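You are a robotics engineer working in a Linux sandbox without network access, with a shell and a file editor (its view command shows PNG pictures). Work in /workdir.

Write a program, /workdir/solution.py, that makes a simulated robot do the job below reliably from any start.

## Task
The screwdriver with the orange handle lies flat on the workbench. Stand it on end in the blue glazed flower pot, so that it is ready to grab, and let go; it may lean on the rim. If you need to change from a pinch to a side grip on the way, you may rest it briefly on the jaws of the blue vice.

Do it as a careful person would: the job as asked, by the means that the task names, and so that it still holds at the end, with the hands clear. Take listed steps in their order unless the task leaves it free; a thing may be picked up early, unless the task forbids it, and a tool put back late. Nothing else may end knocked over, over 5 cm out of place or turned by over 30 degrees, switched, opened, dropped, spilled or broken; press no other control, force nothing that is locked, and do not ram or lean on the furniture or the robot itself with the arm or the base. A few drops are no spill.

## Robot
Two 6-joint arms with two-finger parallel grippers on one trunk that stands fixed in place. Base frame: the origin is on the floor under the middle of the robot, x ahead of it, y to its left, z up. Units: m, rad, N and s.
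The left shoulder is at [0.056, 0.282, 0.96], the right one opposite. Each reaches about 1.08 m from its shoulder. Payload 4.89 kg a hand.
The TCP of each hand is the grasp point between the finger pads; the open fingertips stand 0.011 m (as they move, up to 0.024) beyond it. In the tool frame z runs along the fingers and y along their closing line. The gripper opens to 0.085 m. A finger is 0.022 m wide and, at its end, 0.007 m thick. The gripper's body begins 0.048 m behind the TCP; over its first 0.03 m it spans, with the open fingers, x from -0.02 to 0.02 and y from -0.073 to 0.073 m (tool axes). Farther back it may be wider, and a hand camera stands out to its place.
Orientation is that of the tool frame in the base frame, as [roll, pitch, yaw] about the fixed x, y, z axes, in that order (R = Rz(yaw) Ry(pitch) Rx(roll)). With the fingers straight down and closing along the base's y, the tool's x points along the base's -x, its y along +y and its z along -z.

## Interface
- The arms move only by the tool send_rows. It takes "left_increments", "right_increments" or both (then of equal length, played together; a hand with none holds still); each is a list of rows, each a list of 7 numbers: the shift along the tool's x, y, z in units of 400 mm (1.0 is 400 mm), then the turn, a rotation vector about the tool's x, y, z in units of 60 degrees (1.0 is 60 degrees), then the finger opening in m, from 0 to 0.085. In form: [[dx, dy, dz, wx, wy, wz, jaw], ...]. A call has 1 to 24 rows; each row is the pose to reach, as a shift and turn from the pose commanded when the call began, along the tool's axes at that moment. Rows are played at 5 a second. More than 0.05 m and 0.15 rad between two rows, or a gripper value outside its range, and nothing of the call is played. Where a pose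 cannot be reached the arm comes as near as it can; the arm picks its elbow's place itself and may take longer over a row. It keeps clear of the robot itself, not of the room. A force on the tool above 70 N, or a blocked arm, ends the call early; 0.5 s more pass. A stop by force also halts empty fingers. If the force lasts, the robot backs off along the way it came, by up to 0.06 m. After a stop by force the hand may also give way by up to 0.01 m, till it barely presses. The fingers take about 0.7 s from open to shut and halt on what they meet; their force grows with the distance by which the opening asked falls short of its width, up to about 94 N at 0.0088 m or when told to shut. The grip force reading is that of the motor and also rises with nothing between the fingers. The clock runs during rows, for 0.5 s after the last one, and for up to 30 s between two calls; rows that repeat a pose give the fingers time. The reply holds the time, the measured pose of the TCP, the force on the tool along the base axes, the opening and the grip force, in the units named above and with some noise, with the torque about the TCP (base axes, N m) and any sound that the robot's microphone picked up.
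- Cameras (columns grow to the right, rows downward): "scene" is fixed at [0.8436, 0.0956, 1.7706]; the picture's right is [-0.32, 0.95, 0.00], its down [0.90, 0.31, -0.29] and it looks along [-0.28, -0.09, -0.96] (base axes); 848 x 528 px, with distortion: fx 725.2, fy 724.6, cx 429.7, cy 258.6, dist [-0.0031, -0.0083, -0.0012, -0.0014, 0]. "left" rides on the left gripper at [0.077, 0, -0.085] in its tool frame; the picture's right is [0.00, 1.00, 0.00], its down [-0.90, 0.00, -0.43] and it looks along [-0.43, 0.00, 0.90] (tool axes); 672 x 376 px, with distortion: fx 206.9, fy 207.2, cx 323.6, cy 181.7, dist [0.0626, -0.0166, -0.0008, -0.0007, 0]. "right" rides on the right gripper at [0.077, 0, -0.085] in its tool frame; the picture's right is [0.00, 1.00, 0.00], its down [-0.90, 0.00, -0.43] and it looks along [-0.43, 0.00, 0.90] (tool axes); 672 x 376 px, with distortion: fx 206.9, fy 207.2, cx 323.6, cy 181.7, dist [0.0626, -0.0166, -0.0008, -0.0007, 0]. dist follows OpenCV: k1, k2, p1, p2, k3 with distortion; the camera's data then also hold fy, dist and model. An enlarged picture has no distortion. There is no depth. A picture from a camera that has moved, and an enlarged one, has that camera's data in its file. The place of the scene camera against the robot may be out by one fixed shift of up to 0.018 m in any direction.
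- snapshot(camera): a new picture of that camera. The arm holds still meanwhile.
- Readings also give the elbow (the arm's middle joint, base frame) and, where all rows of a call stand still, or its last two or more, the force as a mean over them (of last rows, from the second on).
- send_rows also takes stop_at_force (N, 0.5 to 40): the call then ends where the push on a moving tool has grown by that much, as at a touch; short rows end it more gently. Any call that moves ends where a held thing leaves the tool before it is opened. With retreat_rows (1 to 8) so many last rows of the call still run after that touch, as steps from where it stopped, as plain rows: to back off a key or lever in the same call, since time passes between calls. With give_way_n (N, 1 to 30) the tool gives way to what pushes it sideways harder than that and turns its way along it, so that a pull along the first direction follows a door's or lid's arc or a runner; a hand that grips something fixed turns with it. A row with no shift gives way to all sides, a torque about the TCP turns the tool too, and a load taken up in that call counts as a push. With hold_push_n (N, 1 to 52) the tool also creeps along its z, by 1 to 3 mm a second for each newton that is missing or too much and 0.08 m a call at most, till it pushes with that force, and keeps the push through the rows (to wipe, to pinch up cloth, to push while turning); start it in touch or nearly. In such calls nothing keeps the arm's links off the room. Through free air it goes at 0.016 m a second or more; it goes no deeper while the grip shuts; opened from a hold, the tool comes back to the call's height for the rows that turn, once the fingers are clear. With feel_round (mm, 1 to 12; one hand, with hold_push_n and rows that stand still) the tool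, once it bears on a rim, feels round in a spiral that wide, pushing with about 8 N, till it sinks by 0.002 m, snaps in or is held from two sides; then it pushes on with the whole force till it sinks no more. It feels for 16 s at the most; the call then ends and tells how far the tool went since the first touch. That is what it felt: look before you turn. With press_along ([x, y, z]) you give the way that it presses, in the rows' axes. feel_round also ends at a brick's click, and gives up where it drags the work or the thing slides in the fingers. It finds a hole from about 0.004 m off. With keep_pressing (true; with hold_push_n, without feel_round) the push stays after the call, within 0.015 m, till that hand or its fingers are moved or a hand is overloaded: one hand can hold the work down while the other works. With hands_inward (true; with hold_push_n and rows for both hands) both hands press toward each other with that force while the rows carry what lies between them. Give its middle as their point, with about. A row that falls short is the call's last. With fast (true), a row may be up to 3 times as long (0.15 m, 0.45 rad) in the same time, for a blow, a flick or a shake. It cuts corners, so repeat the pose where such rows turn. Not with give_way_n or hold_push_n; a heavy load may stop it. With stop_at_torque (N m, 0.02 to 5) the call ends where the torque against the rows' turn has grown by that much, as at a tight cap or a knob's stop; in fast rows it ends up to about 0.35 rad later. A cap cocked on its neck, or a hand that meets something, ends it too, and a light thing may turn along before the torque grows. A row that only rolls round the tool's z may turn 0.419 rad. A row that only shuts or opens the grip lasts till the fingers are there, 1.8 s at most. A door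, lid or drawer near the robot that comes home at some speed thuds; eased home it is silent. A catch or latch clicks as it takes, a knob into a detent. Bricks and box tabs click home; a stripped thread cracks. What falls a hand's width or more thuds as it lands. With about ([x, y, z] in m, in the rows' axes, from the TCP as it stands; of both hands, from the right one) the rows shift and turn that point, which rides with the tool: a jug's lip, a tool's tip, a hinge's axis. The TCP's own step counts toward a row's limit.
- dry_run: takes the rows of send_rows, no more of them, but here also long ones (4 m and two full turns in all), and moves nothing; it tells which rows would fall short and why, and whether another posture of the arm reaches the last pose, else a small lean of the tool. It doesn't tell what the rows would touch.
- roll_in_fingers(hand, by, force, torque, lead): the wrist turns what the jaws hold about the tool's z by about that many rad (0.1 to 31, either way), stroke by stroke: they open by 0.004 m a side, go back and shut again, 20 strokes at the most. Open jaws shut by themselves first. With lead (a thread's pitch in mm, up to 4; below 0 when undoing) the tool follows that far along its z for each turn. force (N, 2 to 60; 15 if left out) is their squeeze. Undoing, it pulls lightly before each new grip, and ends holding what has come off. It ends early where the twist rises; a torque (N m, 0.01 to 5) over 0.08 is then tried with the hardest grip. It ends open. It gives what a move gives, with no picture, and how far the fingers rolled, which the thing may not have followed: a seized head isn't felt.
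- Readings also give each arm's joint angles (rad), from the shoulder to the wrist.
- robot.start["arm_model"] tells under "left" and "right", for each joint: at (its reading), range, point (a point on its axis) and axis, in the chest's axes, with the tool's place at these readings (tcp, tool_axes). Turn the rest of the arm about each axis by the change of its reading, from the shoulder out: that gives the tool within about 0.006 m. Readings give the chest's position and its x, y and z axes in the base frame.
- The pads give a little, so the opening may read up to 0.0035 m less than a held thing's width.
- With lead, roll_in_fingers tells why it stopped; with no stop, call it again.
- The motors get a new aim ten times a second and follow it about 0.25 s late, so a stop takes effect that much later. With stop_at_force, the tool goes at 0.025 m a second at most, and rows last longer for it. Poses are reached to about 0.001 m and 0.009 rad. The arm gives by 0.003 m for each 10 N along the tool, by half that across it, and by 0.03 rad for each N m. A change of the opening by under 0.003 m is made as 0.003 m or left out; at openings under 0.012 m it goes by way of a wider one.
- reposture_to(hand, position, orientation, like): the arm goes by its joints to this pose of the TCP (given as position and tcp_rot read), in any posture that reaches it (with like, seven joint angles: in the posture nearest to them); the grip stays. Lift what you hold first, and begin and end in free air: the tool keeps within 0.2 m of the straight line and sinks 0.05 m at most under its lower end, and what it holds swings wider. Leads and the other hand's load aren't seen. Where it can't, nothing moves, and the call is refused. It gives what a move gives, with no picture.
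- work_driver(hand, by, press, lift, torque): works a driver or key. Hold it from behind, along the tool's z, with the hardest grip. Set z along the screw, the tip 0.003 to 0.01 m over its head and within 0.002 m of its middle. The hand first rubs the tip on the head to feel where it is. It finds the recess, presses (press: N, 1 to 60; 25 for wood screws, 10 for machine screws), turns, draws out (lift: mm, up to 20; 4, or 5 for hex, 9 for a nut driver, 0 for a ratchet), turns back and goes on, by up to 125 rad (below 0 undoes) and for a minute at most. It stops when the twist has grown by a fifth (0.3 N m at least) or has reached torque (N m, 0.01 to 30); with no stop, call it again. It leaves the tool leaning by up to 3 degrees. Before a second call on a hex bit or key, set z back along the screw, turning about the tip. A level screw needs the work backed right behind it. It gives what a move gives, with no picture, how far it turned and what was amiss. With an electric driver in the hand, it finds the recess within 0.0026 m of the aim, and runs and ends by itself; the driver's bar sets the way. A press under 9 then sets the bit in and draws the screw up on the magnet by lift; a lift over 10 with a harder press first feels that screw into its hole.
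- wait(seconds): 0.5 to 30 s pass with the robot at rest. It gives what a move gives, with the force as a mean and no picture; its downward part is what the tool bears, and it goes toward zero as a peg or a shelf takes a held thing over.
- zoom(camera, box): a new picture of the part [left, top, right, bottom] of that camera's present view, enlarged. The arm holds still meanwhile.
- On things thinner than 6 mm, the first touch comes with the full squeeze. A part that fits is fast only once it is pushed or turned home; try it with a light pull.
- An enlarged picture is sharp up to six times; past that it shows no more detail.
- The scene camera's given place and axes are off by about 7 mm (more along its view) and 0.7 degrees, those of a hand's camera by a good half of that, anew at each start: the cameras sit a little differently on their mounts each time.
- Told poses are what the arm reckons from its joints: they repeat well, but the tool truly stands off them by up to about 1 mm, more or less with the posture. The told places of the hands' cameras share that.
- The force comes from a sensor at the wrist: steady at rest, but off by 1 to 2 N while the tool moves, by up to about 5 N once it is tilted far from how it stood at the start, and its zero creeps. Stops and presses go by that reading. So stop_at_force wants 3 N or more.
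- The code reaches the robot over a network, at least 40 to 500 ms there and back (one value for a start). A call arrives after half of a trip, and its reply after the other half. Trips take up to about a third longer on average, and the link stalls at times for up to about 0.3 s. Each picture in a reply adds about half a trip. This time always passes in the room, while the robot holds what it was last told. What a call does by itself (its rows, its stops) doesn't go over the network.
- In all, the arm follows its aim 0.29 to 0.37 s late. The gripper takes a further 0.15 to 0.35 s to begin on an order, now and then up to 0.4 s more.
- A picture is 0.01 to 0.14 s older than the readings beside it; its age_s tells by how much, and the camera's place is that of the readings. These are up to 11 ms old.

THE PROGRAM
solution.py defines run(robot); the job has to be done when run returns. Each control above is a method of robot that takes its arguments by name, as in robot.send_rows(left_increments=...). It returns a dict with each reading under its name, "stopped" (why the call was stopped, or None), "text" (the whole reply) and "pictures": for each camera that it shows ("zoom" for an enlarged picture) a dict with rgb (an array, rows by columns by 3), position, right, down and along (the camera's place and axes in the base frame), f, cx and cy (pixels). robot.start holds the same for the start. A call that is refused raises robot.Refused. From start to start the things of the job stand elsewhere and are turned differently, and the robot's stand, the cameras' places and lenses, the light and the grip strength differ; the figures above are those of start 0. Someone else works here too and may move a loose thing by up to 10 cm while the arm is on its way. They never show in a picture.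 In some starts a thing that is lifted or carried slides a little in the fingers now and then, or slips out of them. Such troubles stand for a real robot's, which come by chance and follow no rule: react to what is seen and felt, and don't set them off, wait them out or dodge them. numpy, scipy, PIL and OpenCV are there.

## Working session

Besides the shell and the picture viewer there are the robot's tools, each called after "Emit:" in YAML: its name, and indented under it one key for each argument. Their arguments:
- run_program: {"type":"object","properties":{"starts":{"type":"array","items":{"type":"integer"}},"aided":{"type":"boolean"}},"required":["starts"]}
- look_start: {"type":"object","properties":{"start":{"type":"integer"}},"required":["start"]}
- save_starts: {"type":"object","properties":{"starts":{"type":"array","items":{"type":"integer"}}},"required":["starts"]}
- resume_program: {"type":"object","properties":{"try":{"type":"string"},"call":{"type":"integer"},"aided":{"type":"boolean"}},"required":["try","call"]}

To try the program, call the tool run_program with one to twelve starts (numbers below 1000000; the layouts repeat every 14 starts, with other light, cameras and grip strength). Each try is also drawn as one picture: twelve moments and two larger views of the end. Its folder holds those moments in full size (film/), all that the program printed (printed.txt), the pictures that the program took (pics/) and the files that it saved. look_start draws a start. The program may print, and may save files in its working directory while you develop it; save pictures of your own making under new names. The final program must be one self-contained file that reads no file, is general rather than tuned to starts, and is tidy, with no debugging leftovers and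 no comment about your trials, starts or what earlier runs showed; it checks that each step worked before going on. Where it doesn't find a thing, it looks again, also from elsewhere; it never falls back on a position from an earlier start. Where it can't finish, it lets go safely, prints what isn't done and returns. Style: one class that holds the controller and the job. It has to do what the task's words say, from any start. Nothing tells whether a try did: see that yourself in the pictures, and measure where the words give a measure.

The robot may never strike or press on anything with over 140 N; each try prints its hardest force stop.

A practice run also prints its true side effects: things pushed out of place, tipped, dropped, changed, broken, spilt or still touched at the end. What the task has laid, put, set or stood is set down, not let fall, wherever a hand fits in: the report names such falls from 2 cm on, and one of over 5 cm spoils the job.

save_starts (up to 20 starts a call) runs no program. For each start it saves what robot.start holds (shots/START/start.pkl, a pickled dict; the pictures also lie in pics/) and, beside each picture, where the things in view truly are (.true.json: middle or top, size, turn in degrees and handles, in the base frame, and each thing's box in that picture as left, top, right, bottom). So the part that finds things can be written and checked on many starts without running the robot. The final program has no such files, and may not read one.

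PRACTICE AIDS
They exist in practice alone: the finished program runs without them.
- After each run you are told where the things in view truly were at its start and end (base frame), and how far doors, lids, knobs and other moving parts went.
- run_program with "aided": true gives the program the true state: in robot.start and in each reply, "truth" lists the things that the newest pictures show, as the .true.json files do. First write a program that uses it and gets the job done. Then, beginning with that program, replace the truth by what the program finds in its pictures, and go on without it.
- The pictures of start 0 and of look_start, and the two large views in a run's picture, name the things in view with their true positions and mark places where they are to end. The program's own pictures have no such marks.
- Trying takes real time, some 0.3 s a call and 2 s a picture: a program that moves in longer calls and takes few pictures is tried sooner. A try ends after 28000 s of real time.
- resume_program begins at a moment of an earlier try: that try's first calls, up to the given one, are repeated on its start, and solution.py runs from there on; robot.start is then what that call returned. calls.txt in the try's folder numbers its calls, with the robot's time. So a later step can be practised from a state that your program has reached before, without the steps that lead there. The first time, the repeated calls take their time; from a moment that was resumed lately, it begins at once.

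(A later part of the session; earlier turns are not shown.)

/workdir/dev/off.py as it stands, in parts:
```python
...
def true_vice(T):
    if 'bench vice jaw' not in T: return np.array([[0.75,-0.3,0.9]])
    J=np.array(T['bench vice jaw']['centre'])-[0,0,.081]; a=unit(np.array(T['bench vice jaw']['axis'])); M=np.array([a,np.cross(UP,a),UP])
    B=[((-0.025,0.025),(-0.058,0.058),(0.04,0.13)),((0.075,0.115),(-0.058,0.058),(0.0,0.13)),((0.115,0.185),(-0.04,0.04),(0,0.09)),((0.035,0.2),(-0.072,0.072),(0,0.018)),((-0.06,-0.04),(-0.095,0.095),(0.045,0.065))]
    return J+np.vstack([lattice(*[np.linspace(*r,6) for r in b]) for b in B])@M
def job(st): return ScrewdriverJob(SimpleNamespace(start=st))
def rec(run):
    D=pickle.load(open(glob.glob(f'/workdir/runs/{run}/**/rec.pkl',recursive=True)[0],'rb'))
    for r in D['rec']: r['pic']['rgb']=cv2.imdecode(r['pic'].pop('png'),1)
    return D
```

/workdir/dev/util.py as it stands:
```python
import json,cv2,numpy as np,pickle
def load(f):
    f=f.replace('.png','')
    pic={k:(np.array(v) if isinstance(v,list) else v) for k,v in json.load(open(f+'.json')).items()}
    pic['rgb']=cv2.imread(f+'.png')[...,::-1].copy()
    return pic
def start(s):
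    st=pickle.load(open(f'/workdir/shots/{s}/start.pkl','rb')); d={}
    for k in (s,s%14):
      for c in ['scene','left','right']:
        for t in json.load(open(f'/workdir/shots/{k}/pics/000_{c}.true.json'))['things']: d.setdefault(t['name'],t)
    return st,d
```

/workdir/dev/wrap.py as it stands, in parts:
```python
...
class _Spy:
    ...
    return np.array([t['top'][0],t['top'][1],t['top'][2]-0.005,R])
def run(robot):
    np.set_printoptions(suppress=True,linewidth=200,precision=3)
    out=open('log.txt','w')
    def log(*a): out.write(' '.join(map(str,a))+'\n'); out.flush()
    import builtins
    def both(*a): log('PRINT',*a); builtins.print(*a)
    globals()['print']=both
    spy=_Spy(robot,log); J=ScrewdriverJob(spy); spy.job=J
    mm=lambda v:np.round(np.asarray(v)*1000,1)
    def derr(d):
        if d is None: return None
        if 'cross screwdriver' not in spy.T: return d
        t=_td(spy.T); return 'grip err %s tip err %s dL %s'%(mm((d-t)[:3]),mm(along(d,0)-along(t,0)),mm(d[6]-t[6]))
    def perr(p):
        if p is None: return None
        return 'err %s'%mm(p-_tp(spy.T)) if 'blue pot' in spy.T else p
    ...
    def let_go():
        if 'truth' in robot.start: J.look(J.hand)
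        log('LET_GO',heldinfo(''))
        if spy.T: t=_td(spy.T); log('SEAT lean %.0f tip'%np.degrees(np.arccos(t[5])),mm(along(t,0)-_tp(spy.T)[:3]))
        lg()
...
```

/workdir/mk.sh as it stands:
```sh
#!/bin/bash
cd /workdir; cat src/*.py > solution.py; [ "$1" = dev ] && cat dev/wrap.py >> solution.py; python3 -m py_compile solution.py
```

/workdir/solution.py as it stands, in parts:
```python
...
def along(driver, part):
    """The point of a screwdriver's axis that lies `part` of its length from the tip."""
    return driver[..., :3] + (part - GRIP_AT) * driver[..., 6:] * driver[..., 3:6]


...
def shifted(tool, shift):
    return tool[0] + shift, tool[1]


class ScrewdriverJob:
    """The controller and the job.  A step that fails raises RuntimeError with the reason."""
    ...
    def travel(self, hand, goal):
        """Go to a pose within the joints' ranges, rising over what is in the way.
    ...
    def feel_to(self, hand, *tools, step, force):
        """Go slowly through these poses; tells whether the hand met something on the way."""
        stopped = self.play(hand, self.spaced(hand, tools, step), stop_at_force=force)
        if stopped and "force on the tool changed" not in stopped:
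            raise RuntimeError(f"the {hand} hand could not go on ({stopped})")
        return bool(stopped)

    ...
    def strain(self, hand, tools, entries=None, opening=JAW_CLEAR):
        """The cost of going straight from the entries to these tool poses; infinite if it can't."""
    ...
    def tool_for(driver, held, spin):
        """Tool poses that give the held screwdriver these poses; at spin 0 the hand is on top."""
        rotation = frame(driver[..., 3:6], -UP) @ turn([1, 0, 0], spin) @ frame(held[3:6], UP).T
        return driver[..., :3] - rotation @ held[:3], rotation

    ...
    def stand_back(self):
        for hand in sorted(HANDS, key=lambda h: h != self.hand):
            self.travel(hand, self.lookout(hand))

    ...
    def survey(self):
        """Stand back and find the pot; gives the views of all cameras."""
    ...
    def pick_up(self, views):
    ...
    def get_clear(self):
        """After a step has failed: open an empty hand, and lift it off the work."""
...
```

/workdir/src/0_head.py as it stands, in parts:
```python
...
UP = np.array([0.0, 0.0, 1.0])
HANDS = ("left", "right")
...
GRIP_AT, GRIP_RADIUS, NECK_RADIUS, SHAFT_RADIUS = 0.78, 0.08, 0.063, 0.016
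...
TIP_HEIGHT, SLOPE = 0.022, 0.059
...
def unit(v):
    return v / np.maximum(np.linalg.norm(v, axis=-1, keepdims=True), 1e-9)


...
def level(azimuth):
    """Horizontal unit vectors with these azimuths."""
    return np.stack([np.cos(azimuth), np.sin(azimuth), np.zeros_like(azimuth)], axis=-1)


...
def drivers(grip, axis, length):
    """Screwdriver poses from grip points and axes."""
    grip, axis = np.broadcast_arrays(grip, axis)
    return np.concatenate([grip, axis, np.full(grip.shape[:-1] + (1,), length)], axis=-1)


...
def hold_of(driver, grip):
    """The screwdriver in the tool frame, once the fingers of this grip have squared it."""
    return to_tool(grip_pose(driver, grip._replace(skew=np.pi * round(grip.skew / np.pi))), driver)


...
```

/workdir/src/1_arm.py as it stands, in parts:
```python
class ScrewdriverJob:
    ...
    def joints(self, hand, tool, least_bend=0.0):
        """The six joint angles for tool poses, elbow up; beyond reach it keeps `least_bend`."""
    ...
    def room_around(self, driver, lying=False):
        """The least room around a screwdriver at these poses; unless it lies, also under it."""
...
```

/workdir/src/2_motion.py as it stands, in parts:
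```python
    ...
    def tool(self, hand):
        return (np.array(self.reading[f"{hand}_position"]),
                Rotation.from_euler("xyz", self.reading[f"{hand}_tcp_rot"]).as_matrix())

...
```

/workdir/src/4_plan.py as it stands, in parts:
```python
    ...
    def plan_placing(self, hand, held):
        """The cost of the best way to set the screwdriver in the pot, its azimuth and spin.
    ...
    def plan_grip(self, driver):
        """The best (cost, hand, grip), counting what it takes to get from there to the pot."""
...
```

```bash
cd /workdir/dev; cat hard.py; cat > rl.py <<'E'
from off import *
import json
rng=np.random.default_rng(int(sys.argv[1]))
st=pickle.load(open('/workdir/shots/0/start.pkl','rb'))
C=[]
for i in range(int(sys.argv[2])):
    J=job(st); J.bench=rng.uniform(.87,.89); J.length=rng.uniform(.189,.207)
    vy=rng.uniform(-.52,-.32); vx=rng.uniform(.68,.82)
    V=true_vice({'bench vice jaw':{'centre':[vx,vy,J.bench+.081],'axis':[1,0,0]}}); J.clutter=cKDTree(V)
    while True:
        J.pot=np.array([rng.uniform(max(.74,vx-.05),1.0),rng.uniform(-.2,.4),J.bench,rng.uniform(.053,.059)])
        yaw=np.radians(rng.uniform(-115,115)); a=unit(-level(np.array(yaw))+SLOPE*UP)
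        c=np.array([rng.uniform(max(.74,vx),.96),rng.uniform(-.36,.2),J.bench+(TIP_HEIGHT+SLOPE*.5)*J.length])
        d=drivers(c+(GRIP_AT-.5)*J.length*a,a,J.length)
        if J.room_around(d,True)>.035 and J.clutter.query(J.pot[:3])[0]>.12: break
    t=time.time(); cost,hand,g=J.plan_grip(d); C.append(cost)
    direct=hand and np.isfinite(J.plan_placing(hand,hold_of(d,g))[0])
    if cost>5 or not direct: print('sd',c[:2],round(np.degrees(yaw)),'pot',J.pot[:2],'vice',round(vx,2),round(vy,2),'->',round(cost,1),hand,g and (g[0],np.degrees(g[1:4])),'direct' if direct else 'REGRIP','%.1fs'%(time.time()-t))
C=np.array(C); print(len(C),'>5:',(C>5).mean(),'inf:',np.isinf(C).mean())
E
time python3 rl.py 0 300
```

```text
from off import *
def setup(run,i):
    D=rec(run); J=job(D['start']); views=[]
    for r in D['rec'][i:i+3]:
        J.reading=r['r']; v=J.make_view(r['cam'],r['pic']); views.append(v)
        if r['cam'] in HANDS: J.centre_camera(v)
    J.pot=J.locate_pot(views[0],views[1:]); J.bench=J.pot[2]; J.driver=J.find_lying_driver(views,J.bench+.0133); J.map_clutter(views); J.T=r['T']
    return J
if __name__=='__main__':
  for run,i in (('017_start27',5),('016_start13',0)):
    J=setup(run,i); d=J.driver; print(d,J.pot)
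    rows=np.radians(lattice(np.arange(-17,74,10),np.arange(-90,91,15),np.arange(-45,46,15)))
    rows=np.array([(p,*r) for p in (.15,.3,.42,.55,.62,.7,.78,.87,.95) for r in rows]); out=[]
    for h in HANDS:
        g=Grip(*rows.T); c=J.strain(h,grip_pose(d,g),grip_pose(d,g,HOVER_HEIGHT),2*((half_width(d,g)+.011*np.abs(np.sin(g.skew)))/np.maximum(np.cos(g.skew),.3)+PLAY))
        ok=np.isfinite(c)&(bite(d,g)>0)&(np.abs(g.skew)<1.1)
        out+=[(round(k,1),h,r[0],*np.degrees(r[1:]).round()) for k,r in zip(c[ok],rows[ok])]
    for o in sorted(out)[:25]: print(*o)
sd [0.942 0.101] 109 pot [0.995 0.374] vice 0.8 -0.52 -> 6.8 left (np.float64(0.78), array([ 43., 180.,   0.])) REGRIP 0.2s
sd [0.851 0.062] 109 pot [0.959 0.054] vice 0.69 -0.34 -> 5.2 right (np.float64(0.87), array([ 33.,   0., -12.])) direct 0.2s
sd [ 0.947 -0.213] 86 pot [0.851 0.306] vice 0.69 -0.34 -> 6.5 right (np.float64(0.7), array([ 23.,   0., -12.])) direct 0.4s
sd [ 0.922 -0.094] -99 pot [0.816 0.04 ] vice 0.79 -0.48 -> 7.0 right (np.float64(0.78), array([ 33., 180.,   0.])) REGRIP 0.2s
sd [ 0.952 -0.067] -104 pot [0.868 0.203] vice 0.74 -0.38 -> 5.3 left (np.float64(0.87), array([33.,  0., 22.])) direct 0.1s
sd [ 0.814 -0.068] 78 pot [ 0.899 -0.151] vice 0.76 -0.49 -> 5.5 right (np.float64(0.87), array([ 43.,   0., -22.])) direct 0.3s
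sd [0.94  0.171] 105 pot [0.778 0.322] vice 0.78 -0.4 -> 6.1 left (np.float64(0.7), array([  3.,   0., -12.])) direct 0.2s
sd [ 0.929 -0.143] 100 pot [0.964 0.259] vice 0.73 -0.41 -> 5.4 right (np.float64(0.78), array([ 43.,   0., -12.])) direct 0.5s
sd [ 0.862 -0.028] 108 pot [0.978 0.269] vice 0.81 -0.37 -> 6.6 left (np.float64(0.78), array([ 33., 180.,   0.])) REGRIP 0.6s
sd [0.93  0.018] -81 pot [0.83  0.087] vice 0.8 -0.49 -> 10.6 left (np.float64(0.94), array([ 53.,   0., -12.])) direct 0.4s
sd [ 0.935 -0.115] -106 pot [0.906 0.322] vice 0.81 -0.45 -> 6.3 left (np.float64(0.87), array([33., -6., 22.])) direct 0.2s
sd [ 0.932 -0.112] 101 pot [0.993 0.252] vice 0.78 -0.35 -> 7.6 right (np.float64(0.78), array([  3.,   0., -12.])) REGRIP 0.7s
sd [ 0.847 -0.124] 64 pot [0.841 0.345] vice 0.8 -0.33 -> 5.9 right (np.float64(0.7), array([23.,  0.,  0.])) direct 0.5s
sd [0.898 0.077] -106 pot [0.825 0.169] vice 0.82 -0.46 -> 9.2 right (np.float64(0.7), array([ 43., 180.,   0.])) REGRIP 0.3s
sd [ 0.892 -0.03 ] 114 pot [ 0.809 -0.128] vice 0.73 -0.47 -> 8.0 left (np.float64(0.78), array([ 43., 180.,   0.])) REGRIP 0.2s
sd [ 0.887 -0.026] 90 pot [ 0.979 -0.134] vice 0.75 -0.35 -> 5.8 right (np.float64(0.78), array([  3.,   0., -12.])) direct 0.4s
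sd [0.947 0.017] -13 pot [ 0.859 -0.062] vice 0.7 -0.36 -> 6.0 right (np.float64(0.94), array([ 53.,   0., -12.])) direct 0.2s
sd [0.862 0.057] 114 pot [ 0.787 -0.007] vice 0.81 -0.48 -> 5.8 right (np.float64(0.94), array([ 43.,   0., -12.])) direct 0.2s
sd [ 0.942 -0.158] -105 pot [0.787 0.11 ] vice 0.8 -0.45 -> 6.4 right (np.float64(0.87), array([ 3.,  0., 22.])) direct 0.2s
sd [ 0.863 -0.093] 74 pot [0.909 0.345] vice 0.73 -0.38 -> 6.1 right (np.float64(0.78), array([3., 0., 0.])) REGRIP 0.6s
sd [ 0.946 -0.214] 100 pot [0.771 0.368] vice 0.69 -0.36 -> 5.8 right (np.float64(0.78), array([ 13.,   0., -12.])) direct 0.5s
sd [0.945 0.142] 107 pot [0.883 0.396] vice 0.71 -0.35 -> 5.1 left (np.float64(0.78), array([  3.,   0., -22.])) direct 0.1s
sd [0.947 0.134] 114 pot [0.835 0.29 ] vice 0.74 -0.34 -> 7.0 left (np.float64(0.78), array([ 33., 180.,   0.])) REGRIP 0.2s
sd [0.924 0.032] 97 pot [ 0.881 -0.163] vice 0.7 -0.52 -> 5.1 right (np.float64(0.78), array([  3.,   0., -22.])) direct 0.2s
sd [ 0.924 -0.198] -104 pot [0.797 0.344] vice 0.77 -0.51 -> 6.1 right (np.float64(0.78), array([ 3.,  0., 12.])) direct 0.3s
300 >5: 0.08333333333333333 inf: 0.0
real	0m47.943s
user	0m45.632s
sys	0m2.484s
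```

```bash
cd /workdir; python3 - <<'E'
s=open('dev/wrap.py').read()
pre='''
def _scramble(spy,log):
    rng=np.random.default_rng(int(spy.start['pictures']['scene']['position'][0]*1e4))
    J=ScrewdriverJob(spy); spy.job=J; keep=globals()['GRIP_CHOICES']
    globals()['GRIP_CHOICES']=keep._replace(slant=np.radians([3,13]))
    for k in range(8):
        try:
            if k: J.get_clear()
            if J.held is None: J.pick_up(J.survey())
            for _ in range(3000):
                yaw=np.radians(rng.uniform(75,180)*rng.choice([-1,1])); a=unit(-level(np.array(yaw))+SLOPE*UP)
                mid=along(J.driver,.5)+[rng.uniform(0.0,.07),rng.uniform(-.2,.2),0]
                d=drivers(mid+(GRIP_AT-.5)*J.length*a,a,J.length); t=J.tool_for(d,J.held,0.)
                if J.room_around(d,True)>.02 and J.strain(J.hand,t,shifted(t,.08*UP))<4: break
            log('SCRAMBLE to',mid,np.degrees(yaw))
            J.travel(J.hand,shifted(t,.03*UP)); J.feel_to(J.hand,shifted(t,-.02*UP),step=.0025,force=4); J.let_go(); J.stand_back(); break
        except RuntimeError as e: log('scramble:',e)
    globals()['GRIP_CHOICES']=keep
    spy.start={**spy.start,**spy.last}
def run(robot):'''
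s=s.replace('\ndef run(robot):',pre).replace("spy=_Spy(robot,log); J=","spy=_Spy(robot,log); _scramble(spy,log); J=")
open('dev/wrap_scr.py','w').write(s)
E
cat src/*.py dev/wrap_scr.py > solution.py; python3 -m py_compile solution.py
```

```text
(no output)
```

Emit:
run_program:
  starts: [48,49,50,51,52,53,54,56,57,58,59,60]
  aided: true

```text
start 48: the program ran to its end; ended at 126 s after 62 calls; force stops 0; side effects: none; picture: runs/023_start48/film.png
truly, at the start (base frame, m): cross screwdriver middle [0.903, -0.103, 0.892], turned 94.0 degrees; glazed flower pot middle [0.756, 0.337, 0.923], turned 15.0 degrees; bench vice handle middle [0.732, -0.363, 0.933], turned to 0.0 degrees (shut 0.0, open 360.0); spanner middle [0.831, 0.453, 0.881], turned 4.0 degrees; bench vice jaw middle [0.781, -0.359, 0.958], slid to 0.0 (shut -0.02, open 0.052)
truly, at the end (base frame, m): cross screwdriver middle [0.775, 0.319, 0.962], turned 139.0 degrees; blue pot top [0.757, 0.337, 0.882], turned 15.0 degrees; bench vice handle middle [0.732, -0.363, 0.933], turned to 0.0 degrees (shut 0.0, open 360.0); bench vice jaw middle [0.781, -0.359, 0.958], slid to 0.0 (shut -0.02, open 0.052); glazed flower pot middle [0.757, 0.337, 0.923], turned 15.0 degrees
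truly, parts that move: bench vice handle turns from 0 (shut) to 360 (open) degrees: 0 at the start, 0 to 0 on the way, 0 at the end; bench vice jaw slides from -20 (shut) to 52 (open) mm: 0 at the start, 0 to 0 on the way, 0 at the end; garden pressure sprayer relief button slides from 0 (shut) to 6 (open) mm: -0 at the start, -0 to -0 on the way, -0 at the end; garden pressure sprayer pump handle slides from 0 (shut) to 140 (open) mm: -0 at the start, -0 to -0 on the way, -0 at the end; ultrasonic cleaner switch turns from 0 (shut) to 50 (open) degrees: -0 at the start, -0 to -0 on the way, -0 at the end
The screwdriver stands in the pot.

start 49: the program ran to its end; ended at 909 s after 573 calls; force stops 0; side effects: screwdriver on the floor; picture: runs/023_start49/film.png
truly, at the start (base frame, m): cross screwdriver middle [0.926, -0.115, 0.891], turned 15.0 degrees; blue pot top [0.912, 0.172, 0.881], turned 110.0 degrees; bench vice handle middle [0.771, -0.338, 0.931], turned to 0.0 degrees (shut 0.0, open 360.0); bench vice jaw middle [0.821, -0.333, 0.957], slid to 0.0 (shut -0.02, open 0.052)
truly, at the end (base frame, m): cross screwdriver middle [0.602, -0.448, 0.003], turned -115.0 degrees; blue pot top [0.912, 0.172, 0.881], turned 110.0 degrees; bench vice handle middle [0.771, -0.338, 0.931], turned to 0.0 degrees (shut 0.0, open 360.0); bench vice jaw middle [0.821, -0.333, 0.957], slid to 0.0 (shut -0.02, open 0.052)
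truly, parts that move: bench vice handle turns from 0 (shut) to 360 (open) degrees: 0 at the start, 0 to 0 on the way, 0 at the end; bench vice jaw slides from -20 (shut) to 52 (open) mm: 0 at the start, 0 to 0 on the way, 0 at the end; garden pressure sprayer relief button slides from 0 (shut) to 6 (open) mm: -0 at the start, -0 to -0 on the way, -0 at the end
Trying again: the screwdriver is no longer where it lay.
Trying again: the screwdriver was not found.
Trying again: the screwdriver was not found.
Trying again: the screwdriver is no longer where it lay.
Trying again: the screwdriver was not found.
Trying again: the screwdriver is no longer where it lay.
Trying again: the screwdriver was not found.
Trying again: the screwdriver is no longer where it lay.
Trying again: the screwdriver was not found.
Trying again: the screwdriver was not found.
Trying again: the screwdriver was not found.
Trying again: the screwdriver was not found.
Trying again: the screwdriver is no longer where it lay.
Trying again: the screwdriver was not found.
Trying again: the screwdriver was not found.
Trying again: the screwdriver was not found.
Trying again: the screwdriver was not found.
Trying again: the screwdriver was not found.
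Trying again: the screwdriver was not found.
Trying again: the screwdriver was not found.
Trying again: the screwdriver was not found.
Trying again: the screwdriver was not found.
Trying again: the screwdriver is no longer where it lay.
Trying again: the screwdriver was not found.
Trying again: the screwdriver was not found.
Trying again: the screwdriver is no longer where it lay.
Trying again: the screwdriver was not found.
Trying again: the screwdriver was not found.
Trying again: the screwdriver was not found.
Trying again: the screwdriver was not found.
Trying again: the screwdriver is no longer where it lay.
Trying again: the screwdriver was not found.
Trying again: the screwdriver was not found.
Trying again: the screwdriver was not found.
Trying again: the screwdriver was not found.
Trying again: the screwdriver is no longer where it lay.
Trying again: the screwdriver was not found.
Trying again: the screwdriver was not found.
Trying again: the screwdriver is no longer where it lay.
Trying again: the screwdriver is no longer where it lay.
Not done: the screwdriver was not seen standing in the pot.

start 50: the program ran to its end; ended at 111 s after 61 calls; force stops 0; side effects: none; picture: runs/023_start50/film.png
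truly, at the start (base frame, m): cross screwdriver middle [0.793, 0.139, 0.894], turned -27.0 degrees; blue pot top [0.748, 0.308, 0.884], turned 175.0 degrees; glazed flower pot middle [0.748, 0.308, 0.926], turned 175.0 degrees; spanner middle [0.808, 0.44, 0.883], turned 6.0 degrees
truly, at the end (base frame, m): cross screwdriver middle [0.774, 0.309, 0.967], turned 178.0 degrees; blue pot top [0.748, 0.309, 0.884], turned 176.0 degrees; bench vice handle middle [0.743, -0.35, 0.934], turned to 0.0 degrees (shut 0.0, open 360.0); bench vice jaw middle [0.793, -0.345, 0.96], slid to 0.0 (shut -0.02, open 0.052); glazed flower pot middle [0.748, 0.309, 0.926], turned 176.0 degrees
truly, parts that move: bench vice handle turns from 0 (shut) to 360 (open) degrees: 0 at the start, 0 to 0 on the way, 0 at the end; bench vice jaw slides from -20 (shut) to 52 (open) mm: 0 at the start, 0 to 0 on the way, 0 at the end; ultrasonic cleaner switch turns from 0 (shut) to 50 (open) degrees: -0 at the start, -0 to -0 on the way, -0 at the end
The screwdriver stands in the pot.

start 51: the program ran to its end; ended at 124 s after 74 calls; force stops 0; side effects: none; picture: runs/023_start51/film.png
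truly, at the start (base frame, m): cross screwdriver middle [0.859, -0.339, 0.904], turned 0.0 degrees; blue pot top [0.906, 0.065, 0.894], turned 83.0 degrees; bench vice handle middle [0.717, -0.481, 0.944], turned to 0.0 degrees (shut 0.0, open 360.0); bench vice jaw middle [0.766, -0.482, 0.97], slid to 0.0 (shut -0.02, open 0.052)
truly, at the end (base frame, m): cross screwdriver middle [0.924, 0.046, 0.974], turned 141.0 degrees; blue pot top [0.907, 0.065, 0.894], turned 83.0 degrees; bench vice handle middle [0.717, -0.481, 0.944], turned to 0.0 degrees (shut 0.0, open 360.0); bench vice jaw middle [0.766, -0.482, 0.97], slid to 0.0 (shut -0.02, open 0.052)
truly, parts that move: bench vice handle turns from 0 (shut) to 360 (open) degrees: 0 at the start, 0 to 0 on the way, 0 at the end; bench vice jaw slides from -20 (shut) to 52 (open) mm: 0 at the start, 0 to 0 on the way, 0 at the end; ultrasonic cleaner switch turns from 0 (shut) to 50 (open) degrees: -0 at the start, -0 to -0 on the way, -0 at the end
The screwdriver stands in the pot.

start 52: the program ran to its end; ended at 203 s after 113 calls; force stops 0; side effects: none; picture: runs/023_start52/film.png
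truly, at the start (base frame, m): cross screwdriver middle [0.926, -0.008, 0.902], turned -68.0 degrees; blue pot top [0.77, -0.011, 0.892], turned 129.0 degrees; bench vice handle middle [0.724, -0.352, 0.942], turned to 0.0 degrees (shut 0.0, open 360.0); bench vice jaw middle [0.774, -0.346, 0.968], slid to 0.0 (shut -0.02, open 0.052); spanner middle [0.807, 0.25, 0.891], turned 6.0 degrees; glazed flower pot middle [0.77, -0.011, 0.932], turned 129.0 degrees
truly, at the end (base frame, m): cross screwdriver middle [0.795, 0.008, 0.967], turned -133.0 degrees; blue pot top [0.77, -0.012, 0.892], turned 129.0 degrees; bench vice handle middle [0.724, -0.352, 0.942], turned to 0.0 degrees (shut 0.0, open 360.0); bench vice jaw middle [0.774, -0.346, 0.968], slid to 0.0 (shut -0.02, open 0.052)
truly, parts that move: bench vice handle turns from 0 (shut) to 360 (open) degrees: 0 at the start, 0 to 0 on the way, 0 at the end; bench vice jaw slides from -20 (shut) to 52 (open) mm: 0 at the start, 0 to 0 on the way, 0 at the end; ultrasonic cleaner switch turns from 0 (shut) to 50 (open) degrees: -0 at the start, -0 to -0 on the way, -0 at the end; ultrasonic cleaner lid turns from 0 (shut) to 95 (open) degrees: -0 at the start, -0 to -0 on the way, -0 at the end
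Trying again: the screwdriver slipped out of the fingers.
The screwdriver stands in the pot.

start 53: the program ran to its end; ended at 145 s after 72 calls; force stops 0; side effects: none; picture: runs/023_start53/film.png
truly, at the start (base frame, m): cross screwdriver middle [0.913, -0.145, 0.886], turned 57.0 degrees; blue pot top [0.842, 0.175, 0.876], turned 102.0 degrees; bench vice handle middle [0.686, -0.485, 0.926], turned to 0.0 degrees (shut 0.0, open 360.0); glazed flower pot middle [0.842, 0.175, 0.916], turned 102.0 degrees; bench vice jaw middle [0.736, -0.489, 0.952], slid to 0.0 (shut -0.02, open 0.052)
truly, at the end (base frame, m): cross screwdriver middle [0.852, 0.152, 0.956], turned 124.0 degrees; blue pot top [0.842, 0.175, 0.876], turned 103.0 degrees; bench vice handle middle [0.686, -0.485, 0.926], turned to 0.0 degrees (shut 0.0, open 360.0); bench vice jaw middle [0.736, -0.489, 0.952], slid to 0.0 (shut -0.02, open 0.052)
truly, parts that move: bench vice handle turns from 0 (shut) to 360 (open) degrees: 0 at the start, 0 to 0 on the way, 0 at the end; bench vice jaw slides from -20 (shut) to 52 (open) mm: 0 at the start, 0 to 0 on the way, 0 at the end; ultrasonic cleaner switch turns from 0 (shut) to 50 (open) degrees: -0 at the start, -0 to -0 on the way, -0 at the end
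Trying again: the screwdriver is no longer under the hand.
The screwdriver stands in the pot.

start 54: the program ran to its end; ended at 103 s after 61 calls; force stops 0; side effects: none; picture: runs/023_start54/film.png
truly, at the start (base frame, m): cross screwdriver middle [0.776, -0.062, 0.887], turned 102.0 degrees; blue pot top [0.84, 0.148, 0.876], turned 97.0 degrees; bench vice handle middle [0.701, -0.369, 0.926], turned to 0.0 degrees (shut 0.0, open 360.0); bench vice jaw middle [0.751, -0.367, 0.952], slid to 0.0 (shut -0.02, open 0.052); glazed flower pot middle [0.84, 0.148, 0.919], turned 97.0 degrees
truly, at the end (base frame, m): cross screwdriver middle [0.862, 0.132, 0.961], turned 141.0 degrees; blue pot top [0.84, 0.148, 0.876], turned 97.0 degrees; bench vice handle middle [0.701, -0.369, 0.926], turned to 0.0 degrees (shut 0.0, open 360.0); bench vice jaw middle [0.751, -0.367, 0.952], slid to 0.0 (shut -0.02, open 0.052)
truly, parts that move: bench vice handle turns from 0 (shut) to 360 (open) degrees: 0 at the start, 0 to 0 on the way, 0 at the end; bench vice jaw slides from -20 (shut) to 52 (open) mm: 0 at the start, 0 to 0 on the way, 0 at the end; garden pressure sprayer relief button slides from 0 (shut) to 6 (open) mm: -0 at the start, -0 to -0 on the way, -0 at the end; ultrasonic cleaner switch turns from 0 (shut) to 50 (open) degrees: -0 at the start, -0 to -0 on the way, -0 at the end
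The screwdriver stands in the pot.

start 56: the program ran to its end; ended at 127 s after 62 calls; force stops 0; side effects: none; picture: runs/023_start56/film.png
truly, at the start (base frame, m): cross screwdriver middle [0.8, -0.149, 0.898], turned -84.0 degrees; blue pot top [0.745, 0.193, 0.888], turned 5.0 degrees; glazed flower pot middle [0.745, 0.193, 0.931], turned 5.0 degrees
truly, at the end (base frame, m): cross screwdriver middle [0.763, 0.212, 0.971], turned -134.0 degrees; blue pot top [0.746, 0.193, 0.888], turned 4.0 degrees; bench vice handle middle [0.697, -0.414, 0.938], turned to 0.0 degrees (shut 0.0, open 360.0); bench vice jaw middle [0.747, -0.41, 0.964], slid to 0.0 (shut -0.02, open 0.052)
truly, parts that move: bench vice handle turns from 0 (shut) to 360 (open) degrees: 0 at the start, 0 to 0 on the way, 0 at the end; bench vice jaw slides from -20 (shut) to 52 (open) mm: 0 at the start, 0 to 0 on the way, 0 at the end; garden pressure sprayer relief button slides from 0 (shut) to 6 (open) mm: -0 at the start, -0 to -0 on the way, -0 at the end; ultrasonic cleaner switch turns from 0 (shut) to 50 (open) degrees: -0 at the start, -0 to -0 on the way, -0 at the end
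The screwdriver stands in the pot.

start 57: the program ran to its end; ended at 131 s after 81 calls; force stops 0; side effects: none; picture: runs/023_start57/film.png
truly, at the start (base frame, m): cross screwdriver middle [0.903, -0.301, 0.896], turned -14.0 degrees; blue pot top [0.799, -0.056, 0.886], turned -15.0 degrees; bench vice handle middle [0.722, -0.448, 0.936], turned to 0.0 degrees (shut 0.0, open 360.0); bench vice jaw middle [0.771, -0.448, 0.962], slid to 0.0 (shut -0.02, open 0.052); glazed flower pot middle [0.799, -0.056, 0.925], turned -15.0 degrees; spanner middle [0.864, 0.206, 0.885], turned 1.0 degrees
truly, at the end (base frame, m): cross screwdriver middle [0.823, -0.058, 0.964], turned 177.0 degrees; blue pot top [0.799, -0.055, 0.886], turned -12.0 degrees; bench vice handle middle [0.722, -0.448, 0.936], turned to 0.0 degrees (shut 0.0, open 360.0); bench vice jaw middle [0.771, -0.448, 0.962], slid to 0.0 (shut -0.02, open 0.052)
truly, parts that move: bench vice handle turns from 0 (shut) to 360 (open) degrees: 0 at the start, 0 to 0 on the way, 0 at the end; bench vice jaw slides from -20 (shut) to 52 (open) mm: 0 at the start, 0 to 0 on the way, 0 at the end; garden pressure sprayer relief button slides from 0 (shut) to 6 (open) mm: -0 at the start, -0 to -0 on the way, -0 at the end; garden pressure sprayer pump handle slides from 0 (shut) to 140 (open) mm: -0 at the start, -0 to -0 on the way, -0 at the end
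Trying again: the screwdriver slipped out of the fingers.
The screwdriver stands in the pot.

start 58: the program ran to its end; ended at 103 s after 61 calls; force stops 0; side effects: none; picture: runs/023_start58/film.png
truly, at the start (base frame, m): cross screwdriver middle [0.853, -0.215, 0.891], turned 13.0 degrees; blue pot top [0.967, 0.196, 0.881], turned -20.0 degrees; bench vice handle middle [0.689, -0.509, 0.932], turned to 0.0 degrees (shut 0.0, open 360.0); bench vice jaw middle [0.739, -0.514, 0.957], slid to 0.0 (shut -0.02, open 0.052)
truly, at the end (base frame, m): cross screwdriver middle [0.976, 0.22, 0.959], turned -114.0 degrees; blue pot top [0.967, 0.196, 0.881], turned -19.0 degrees; bench vice handle middle [0.689, -0.509, 0.932], turned to 0.0 degrees (shut 0.0, open 360.0); bench vice jaw middle [0.739, -0.514, 0.957], slid to 0.0 (shut -0.02, open 0.052)
truly, parts that move: bench vice handle turns from 0 (shut) to 360 (open) degrees: 0 at the start, 0 to 0 on the way, 0 at the end; bench vice jaw slides from -20 (shut) to 52 (open) mm: 0 at the start, 0 to 0 on the way, 0 at the end; ultrasonic cleaner switch turns from 0 (shut) to 50 (open) degrees: -0 at the start, -0 to -0 on the way, -0 at the end; ultrasonic cleaner lid turns from 0 (shut) to 95 (open) degrees: -0 at the start, -0 to -0 on the way, -0 at the end; label printer switch turns from 0 (shut) to 50 (open) degrees: -0 at the start, -0 to -0 on the way, -0 at the end
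The screwdriver stands in the pot.

start 59: the program ran to its end; ended at 146 s after 91 calls; force stops 0; side effects: none; picture: runs/023_start59/film.png
truly, at the start (base frame, m): cross screwdriver middle [0.745, -0.09, 0.901], turned -93.0 degrees; blue pot top [0.79, 0.108, 0.891], turned 51.0 degrees; bench vice handle middle [0.65, -0.5, 0.942], turned to 0.0 degrees (shut 0.0, open 360.0); bench vice jaw middle [0.7, -0.504, 0.967], slid to 0.0 (shut -0.02, open 0.052); glazed flower pot middle [0.79, 0.108, 0.931], turned 51.0 degrees
truly, at the end (base frame, m): cross screwdriver middle [0.81, 0.12, 0.97], turned -150.0 degrees; blue pot top [0.789, 0.107, 0.891], turned 51.0 degrees; bench vice handle middle [0.65, -0.5, 0.942], turned to 0.0 degrees (shut 0.0, open 360.0); bench vice jaw middle [0.7, -0.504, 0.967], slid to 0.0 (shut -0.02, open 0.052)
truly, parts that move: bench vice handle turns from 0 (shut) to 360 (open) degrees: 0 at the start, 0 to 0 on the way, 0 at the end; bench vice jaw slides from -20 (shut) to 52 (open) mm: 0 at the start, 0 to 0 on the way, 0 at the end; ultrasonic cleaner switch turns from 0 (shut) to 50 (open) degrees: -0 at the start, -0 to -0 on the way, -0 at the end
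The screwdriver stands in the pot.

start 60: the program ran to its end; ended at 117 s after 72 calls; force stops 0; side effects: none; picture: runs/023_start60/film.png
truly, at the start (base frame, m): cross screwdriver middle [0.798, -0.151, 0.902], turned -13.0 degrees; blue pot top [0.839, -0.039, 0.893], turned -9.0 degrees; bench vice jaw middle [0.677, -0.51, 0.969], slid to 0.0 (shut -0.02, open 0.052); bench vice handle middle [0.628, -0.505, 0.943], turned to 0.0 degrees (shut 0.0, open 360.0); spanner middle [0.84, 0.114, 0.892], turned -6.0 degrees; oak offcut middle [1.001, -0.291, 0.918], turned -96.0 degrees; glazed flower pot middle [0.839, -0.039, 0.932], turned -9.0 degrees; rusty gate hinge middle [0.982, -0.476, 0.899], turned -96.0 degrees
truly, at the end (base frame, m): cross screwdriver middle [0.857, -0.057, 0.971], turned 140.0 degrees; blue pot top [0.84, -0.04, 0.893], turned -9.0 degrees; bench vice jaw middle [0.677, -0.51, 0.969], slid to 0.0 (shut -0.02, open 0.052); bench vice handle middle [0.628, -0.505, 0.943], turned to 0.0 degrees (shut 0.0, open 360.0)
truly, parts that move: bench vice jaw slides from -20 (shut) to 52 (open) mm: 0 at the start, 0 to 0 on the way, 0 at the end; bench vice handle turns from 0 (shut) to 360 (open) degrees: 0 at the start, 0 to 0 on the way, 0 at the end; garden pressure sprayer relief button slides from 0 (shut) to 6 (open) mm: -0 at the start, -0 to -0 on the way, -0 at the end; ultrasonic cleaner switch turns from 0 (shut) to 50 (open) degrees: -0 at the start, -0 to -0 on the way, -0 at the end
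Trying again: the screwdriver is no longer under the hand.
The screwdriver stands in the pot.
```

```bash
cd /workdir; head -62 runs/023_start49/log.txt | cut -c1-170; grep -H -i 'scramble' runs/023_start*/log.txt | cut -c10-120; grep -c LAY_DOWN runs/023_start*/log.txt | tr '\n' ' '
```

```text
  #1 t1.9 l n6 [0.5202, 0.4201, 1.2505] w0.0851 f0 F[1.8, 0.7, 0.5]  
  #2 t4.4 r n9 [0.52, -0.4199, 1.2501] w0.0851 f0 F[0.7, 1.3, 0.2]  
  #3 pic 0 scene
  #4 pic 1 left
  #5 pic 2 right
  #6 t12.7 r n24 [0.885, -0.1339, 1.0203] w0.0663 f0 F[0.7, 0.8, -0.4]  
  #7 pic 3 right
  #8 pic 4 left
  #9 t15.5 r n1 [0.8852, -0.1332, 1.02] w0.0551 f0 F[0.4, 0.3, -0.4]  
  #10 t19.4 r n16 [0.8716, -0.1288, 0.9426] w0.0551 f0 F[0.5, -0.3, 0.7]  
MOVED cross screwdriver [0.926, -0.115, 0.891] [0.909, -0.028, 0.891] 15.0 17.0
  #11 pic 5 right
scramble: the screwdriver is no longer under the hand
  #12 t22.0 r n8 [0.8719, -0.1299, 1.06] w0.0551 f0 F[0.0, -0.1, 0.1]  
  #13 t27.6 r n24 [0.5207, -0.4197, 1.2499] w0.0551 f0 F[0.8, 0.8, -0.3]  
  #14 pic 6 scene
  #15 pic 7 left
  #16 pic 8 right
  #17 t34.3 l n20 [0.8588, -0.0195, 1.0214] w0.0663 f0 F[1.2, 0.2, 0.2]  
  #18 pic 9 left
  #19 pic 10 right
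  #20 t36.2 l n1 [0.8588, -0.0193, 1.0214] w0.0545 f0 F[1.2, 0.2, 0.1]  
  #21 t40.3 l n16 [0.854, -0.0318, 0.9454] w0.0545 f0 F[1.5, 0.4, 1.1]  
  #22 pic 11 left
  #23 t42.8 l n6 [0.8552, -0.0382, 0.916] w0.0545 f0 F[0.8, 0.3, 0.5]  
  #24 pic 12 left
  #25 t45.7 l n14 [0.8549, -0.0409, 0.9038] w0.0545 f1 F[1.0, 0.9, 1.2] stopped in row 10 (left hand): TOUCH 
  #26 t46.8 l n2 [0.8554, -0.04, 0.909] w0.0545 f0 F[0.8, 0.1, -0.1]  
  #27 t49.1 l n6 [0.8554, -0.0399, 0.9067] w0.0300 f0 F[0.9, 0.0, 0.1]  
  #28 t50.6 l n2 [0.8554, -0.0399, 0.9068] w0.0300 f27 F[0.9, 0.2, 0.5]  
  #29 pic 13 left
  #30 t52.5 l n4 [0.8724, -0.0298, 0.9309] w0.0304 f28 F[0.4, 0.5, 0.0]  
  #31 pic 14 left
SCRAMBLE to [ 0.929 -0.171  0.883] 84.36789246953718
  #32 t57.6 l n18 [0.7577, -0.1134, 0.9404] w0.0297 f27 F[-0.5, 0.2, 1.6]  {'left hand out of reach, approached as far as the arm can': 'row 10 (row 10: joint 3 at its en
scramble: the left hand did not arrive (it fell short)
  #33 t58.7 l n8 [0.7569, -0.1122, 0.9542] w0.0297 f26 F[-0.6, -0.7, -0.3]  {'left hand out of reach, approached as far as the arm can': 'row 2 (row 2: joint 3 at its end
SCRAMBLE to [ 0.965 -0.17   0.883] 112.02778821943888
  #34 t62.3 l n15 [0.7527, -0.0906, 0.9387] w0.0297 f27 F[-0.4, -0.3, -0.9]  {'left hand out of reach, approached as far as the arm can': 'row 5 (row 5: joint 3 at its en
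scramble: the left hand did not arrive (it fell short)
  #35 t63.4 l n8 [0.7508, -0.0886, 0.9533] w0.0297 f26 F[-0.6, -0.2, -0.1]  {'left hand out of reach, approached as far as the arm can': 'row 2 (row 2: joint 3 at its end
SCRAMBLE to [ 0.933 -0.108  0.883] -144.75716161627088
  #36 t68.9 l n20 [0.8158, -0.0231, 0.9451] w0.0297 f27 F[-0.9, 0.4, -0.7]  {'left hand out of reach, approached as far as the arm can': 'row 14 (row 14: joint 3 at its e
scramble: the left hand did not arrive (it fell short)
  #37 t70.0 l n8 [0.8131, -0.0221, 0.9585] w0.0297 f26 F[-0.7, -0.1, -0.2]  {'left hand out of reach, approached as far as the arm can': 'row 2 (row 2: joint 3 at its end
SCRAMBLE to [ 0.939 -0.037  0.883] 81.33843960731726
  #38 t76.1 l n22 [0.8134, -0.0341, 0.9446] w0.0297 f27 F[-0.1, -0.4, 0.0]  {'left hand out of reach, approached as far as the arm can': 'row 17 (row 17: joint 3 at its e
scramble: the left hand did not arrive (it fell short)
  #39 t77.2 l n8 [0.8116, -0.033, 0.9592] w0.0297 f26 F[0.2, -0.1, 0.1]  {'left hand out of reach, approached as far as the arm can': 'row 2 (row 2: joint 3 at its end (1
SCRAMBLE to [0.951 0.045 0.883] 109.37054337077618
  #40 t80.7 l n10 [0.8368, 0.0394, 0.9428] w0.0297 f27 F[-0.4, 0.0, -0.4]  {'left hand out of reach, approached as far as the arm can': 'row 5 (row 5: joint 3 at its end 
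scramble: the left hand did not arrive (it fell short)
  #41 t81.8 l n8 [0.8352, 0.0402, 0.9562] w0.0297 f27 F[-0.4, 0.2, 0.0]  {'left hand out of reach, approached as far as the arm can': 'row 2 (row 2: joint 3 at its end (1
SCRAMBLE to [ 0.974 -0.082  0.883] -110.15397458759529
  #42 t88.2 l n24 [0.8605, 0.0079, 0.9437] w0.0297 f26 F[-0.4, -0.1, -0.1]  {'left hand out of reach, approached as far as the arm can': 'row 19 (row 19: joint 3 at its e
scramble: the left hand did not arrive (it fell short)
  #43 t89.3 l n8 [0.8582, 0.009, 0.9575] w0.0297 f27 F[0.2, 0.1, -0.6]  {'left hand out of reach, approached as far as the arm can': 'row 2 (row 2: joint 3 at its end (1 
SCRAMBLE to [ 0.943 -0.157  0.883] 94.56063799024002
  #44 t95.8 l n24 [0.7575, -0.0959, 0.9459] w0.0297 f27 F[-0.3, 0.5, -0.1]  {'left hand out of reach, approached as far as the arm can': 'row 20 (row 20: joint 3 at its e
scramble: the left hand did not arrive (it fell short)
SURVEY
  #45 t100.5 l n20 [0.5239, 0.4211, 1.2515] w0.0848 f0 F[2.2, 0.4, 0.8]  {'heard': 'thud, thud'}
start48/log.txt:SCRAMBLE to [ 0.908 -0.136  0.891] 83.76305006726321
start49/log.txt:scramble: the screwdriver is no longer under the hand
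start49/log.txt:SCRAMBLE to [ 0.929 -0.171  0.883] 84.36789246953718
start49/log.txt:scramble: the left hand did not arrive (it fell short)
start49/log.txt:SCRAMBLE to [ 0.965 -0.17   0.883] 112.02778821943888
start49/log.txt:scramble: the left hand did not arrive (it fell short)
start49/log.txt:SCRAMBLE to [ 0.933 -0.108  0.883] -144.75716161627088
start49/log.txt:scramble: the left hand did not arrive (it fell short)
start49/log.txt:SCRAMBLE to [ 0.939 -0.037  0.883] 81.33843960731726
start49/log.txt:scramble: the left hand did not arrive (it fell short)
start49/log.txt:SCRAMBLE to [0.951 0.045 0.883] 109.37054337077618
start49/log.txt:scramble: the left hand did not arrive (it fell short)
start49/log.txt:SCRAMBLE to [ 0.974 -0.082  0.883] -110.15397458759529
start49/log.txt:scramble: the left hand did not arrive (it fell short)
start49/log.txt:SCRAMBLE to [ 0.943 -0.157  0.883] 94.56063799024002
start49/log.txt:scramble: the left hand did not arrive (it fell short)
start50/log.txt:SCRAMBLE to [0.841 0.267 0.891] 88.57984133668153
start51/log.txt:scramble: the screwdriver is no longer under the hand
start51/log.txt:SCRAMBLE to [ 0.952 -0.28   0.902] 77.499461389917
start52/log.txt:scramble: the screwdriver is no longer under the hand
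start52/log.txt:SCRAMBLE to [0.933 0.19  0.911] -80.02801157115164
start52/log.txt:scramble: the screwdriver slipped out of the fingers
start52/log.txt:SCRAMBLE to [0.898 0.233 0.91 ] -101.49860186436851
start53/log.txt:SCRAMBLE to [ 0.914 -0.03   0.876] 76.76489494511678
start54/log.txt:SCRAMBLE to [ 0.804 -0.09   0.879] 107.8530904996681
start56/log.txt:SCRAMBLE to [ 0.852 -0.101  0.895] 111.26381387697414
start57/log.txt:SCRAMBLE to [ 0.909 -0.221  0.883] 97.22803165108994
start58/log.txt:SCRAMBLE to [ 0.89  -0.048  0.886] -75.77646470645978
start59/log.txt:scramble: the screwdriver is no longer under the hand
start59/log.txt:scramble: the screwdriver slipped out of the fingers
start59/log.txt:SCRAMBLE to [ 0.809 -0.228  0.899] 153.70575450273319
start60/log.txt:SCRAMBLE to [ 0.829 -0.318  0.9  ] 89.14813148618617
runs/023_start48/log.txt:0 runs/023_start49/log.txt:0 runs/023_start50/log.txt:0 runs/023_start51/log.txt:0 runs/023_start52/log.txt:0 runs/023_start53/log.txt:0 runs/023_start54/log.txt:0 runs/023_start56/log.txt:0 runs/023_start57/log.txt:0 runs/023_start58/log.txt:0 runs/023_start59/log.txt:0 runs/023_start60/log.txt:0 
```

```bash
cd /workdir; grep -E '^  #(32|33|36|40) ' runs/023_start49/log.txt | cut -c60-520; grep -l "out of reach" runs/0{17,18,19,20,21,23}*/log.txt; cd dev; cat > q49.py <<'E'
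from off import *
D=pickle.load(open('/workdir/runs/023_start49/rec.pkl','rb')); J=job(D['start'])
print(J.arms['left'])
J.reading=D['rec'][14]['r']; t=J.tool('left'); print(J.joints('left',t),J.reading['left_joint angles'])
for r in D['rec'][:15]:
    J.reading=r['r']; 
    for h in HANDS: print(h,(J.joints(h,J.tool(h))-np.delete(r['r'][h+'_joint angles'],2)),np.delete(r['r'][h+'_joint angles'],2)[2],end=' | ')
    print()
E
python3 q49.py
```

```text
0.5, 0.2, 1.6]  {'left hand out of reach, approached as far as the arm can': 'row 10 (row 10: joint 3 at its end (1 is at the shoulder); short by 0.008 m and 0.035 rad)'}
.6, -0.7, -0.3]  {'left hand out of reach, approached as far as the arm can': 'row 2 (row 2: joint 3 at its end (1 is at the shoulder); short by 0.016 m and 0.0 rad)'}
0.9, 0.4, -0.7]  {'left hand out of reach, approached as far as the arm can': 'row 14 (row 14: joint 3 at its end (1 is at the shoulder); short by 0.03 m and 0.017 rad)'}
.4, 0.0, -0.4]  {'left hand out of reach, approached as far as the arm can': 'row 5 (row 5: joint 3 at its end (1 is at the shoulder); short by 0.029 m and 0.0 rad)'}
runs/017_start35/log.txt
runs/023_start49/log.txt
runs/023_start52/log.txt
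namespace(shoulder=array([0.06, 0.42, 0.96]), upper=np.float64(0.42502378341549146), fore=np.float64(0.39206812541719593), inset=np.float64(0.13397293999999998), wrist=np.float64(0.10002408999999995), hand=np.float64(0.24205865999999998), limits=array([[-2.967,  2.967],
       [-1.658,  1.955],
       [ 0.035,  2.862],
       [-1.152,  4.765],
       [-2.967,  2.967],
       [-3.054,  3.054]]))
[ 0.343  1.039  0.627  1.93   1.503 -2.46 ] [0.344, 1.04, 0.0, 0.625, 1.929, 1.503, -2.459]
left [-0.001 -0.003  0.002  0.    -0.001 -0.001] 1.799 | right [ 0.001  0.001  0.    -0.002  0.     0.001] 1.801 | 
left [-0.001 -0.003  0.002  0.    -0.001 -0.001] 1.799 | right [ 0.001  0.001  0.    -0.002  0.     0.001] 1.801 | 
left [-0.001 -0.003  0.002  0.    -0.001 -0.001] 1.799 | right [ 0.001  0.001  0.    -0.002  0.     0.001] 1.801 | 
left [-0.001 -0.001  0.002 -0.    -0.001 -0.002] 1.799 | right [-0.001 -0.001  0.     0.001 -0.001 -0.001] 0.625 | 
left [-0.001 -0.001  0.002 -0.    -0.001 -0.002] 1.799 | right [-0.001 -0.001  0.     0.001 -0.001 -0.001] 0.625 | 
left [-0.001 -0.001  0.002  0.001 -0.    -0.001] 1.799 | right [ 0.     0.     0.001  0.001 -0.001 -0.001] 0.864 | 
left [-0.     0.     0.    -0.002  0.    -0.001] 1.799 | right [ 0.001 -0.001  0.001 -0.001 -0.    -0.001] 1.799 | 
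left [-0.     0.     0.    -0.002  0.    -0.001] 1.799 | right [ 0.001 -0.001  0.001 -0.001 -0.    -0.001] 1.799 | 
left [-0.     0.     0.    -0.002  0.    -0.001] 1.799 | right [ 0.001 -0.001  0.001 -0.001 -0.    -0.001] 1.799 | 
left [ 0.001 -0.002  0.004  0.003  0.001 -0.   ] 0.525 | right [-0.002 -0.001  0.    -0.002 -0.002 -0.001] 1.799 | 
left [ 0.001 -0.002  0.004  0.003  0.001 -0.   ] 0.525 | right [-0.002 -0.001  0.    -0.002 -0.002 -0.001] 1.799 | 
left [-0.001 -0.003  0.003  0.002 -0.    -0.001] 0.698 | right [-0.001 -0.001 -0.    -0.002 -0.002 -0.002] 1.799 | 
left [ 0.    -0.    -0.001 -0.    -0.001 -0.001] 0.716 | right [-0.001 -0.001 -0.    -0.002 -0.002 -0.002] 1.799 | 
left [ 0.    -0.001 -0.    -0.001 -0.    -0.001] 0.737 | right [-0.001 -0.001 -0.    -0.002 -0.002 -0.002] 1.799 | 
left [-0.001 -0.001  0.002  0.001 -0.    -0.001] 0.625 | right [ 0.001 -0.001  0.     0.001 -0.    -0.   ] 1.799 | 
```

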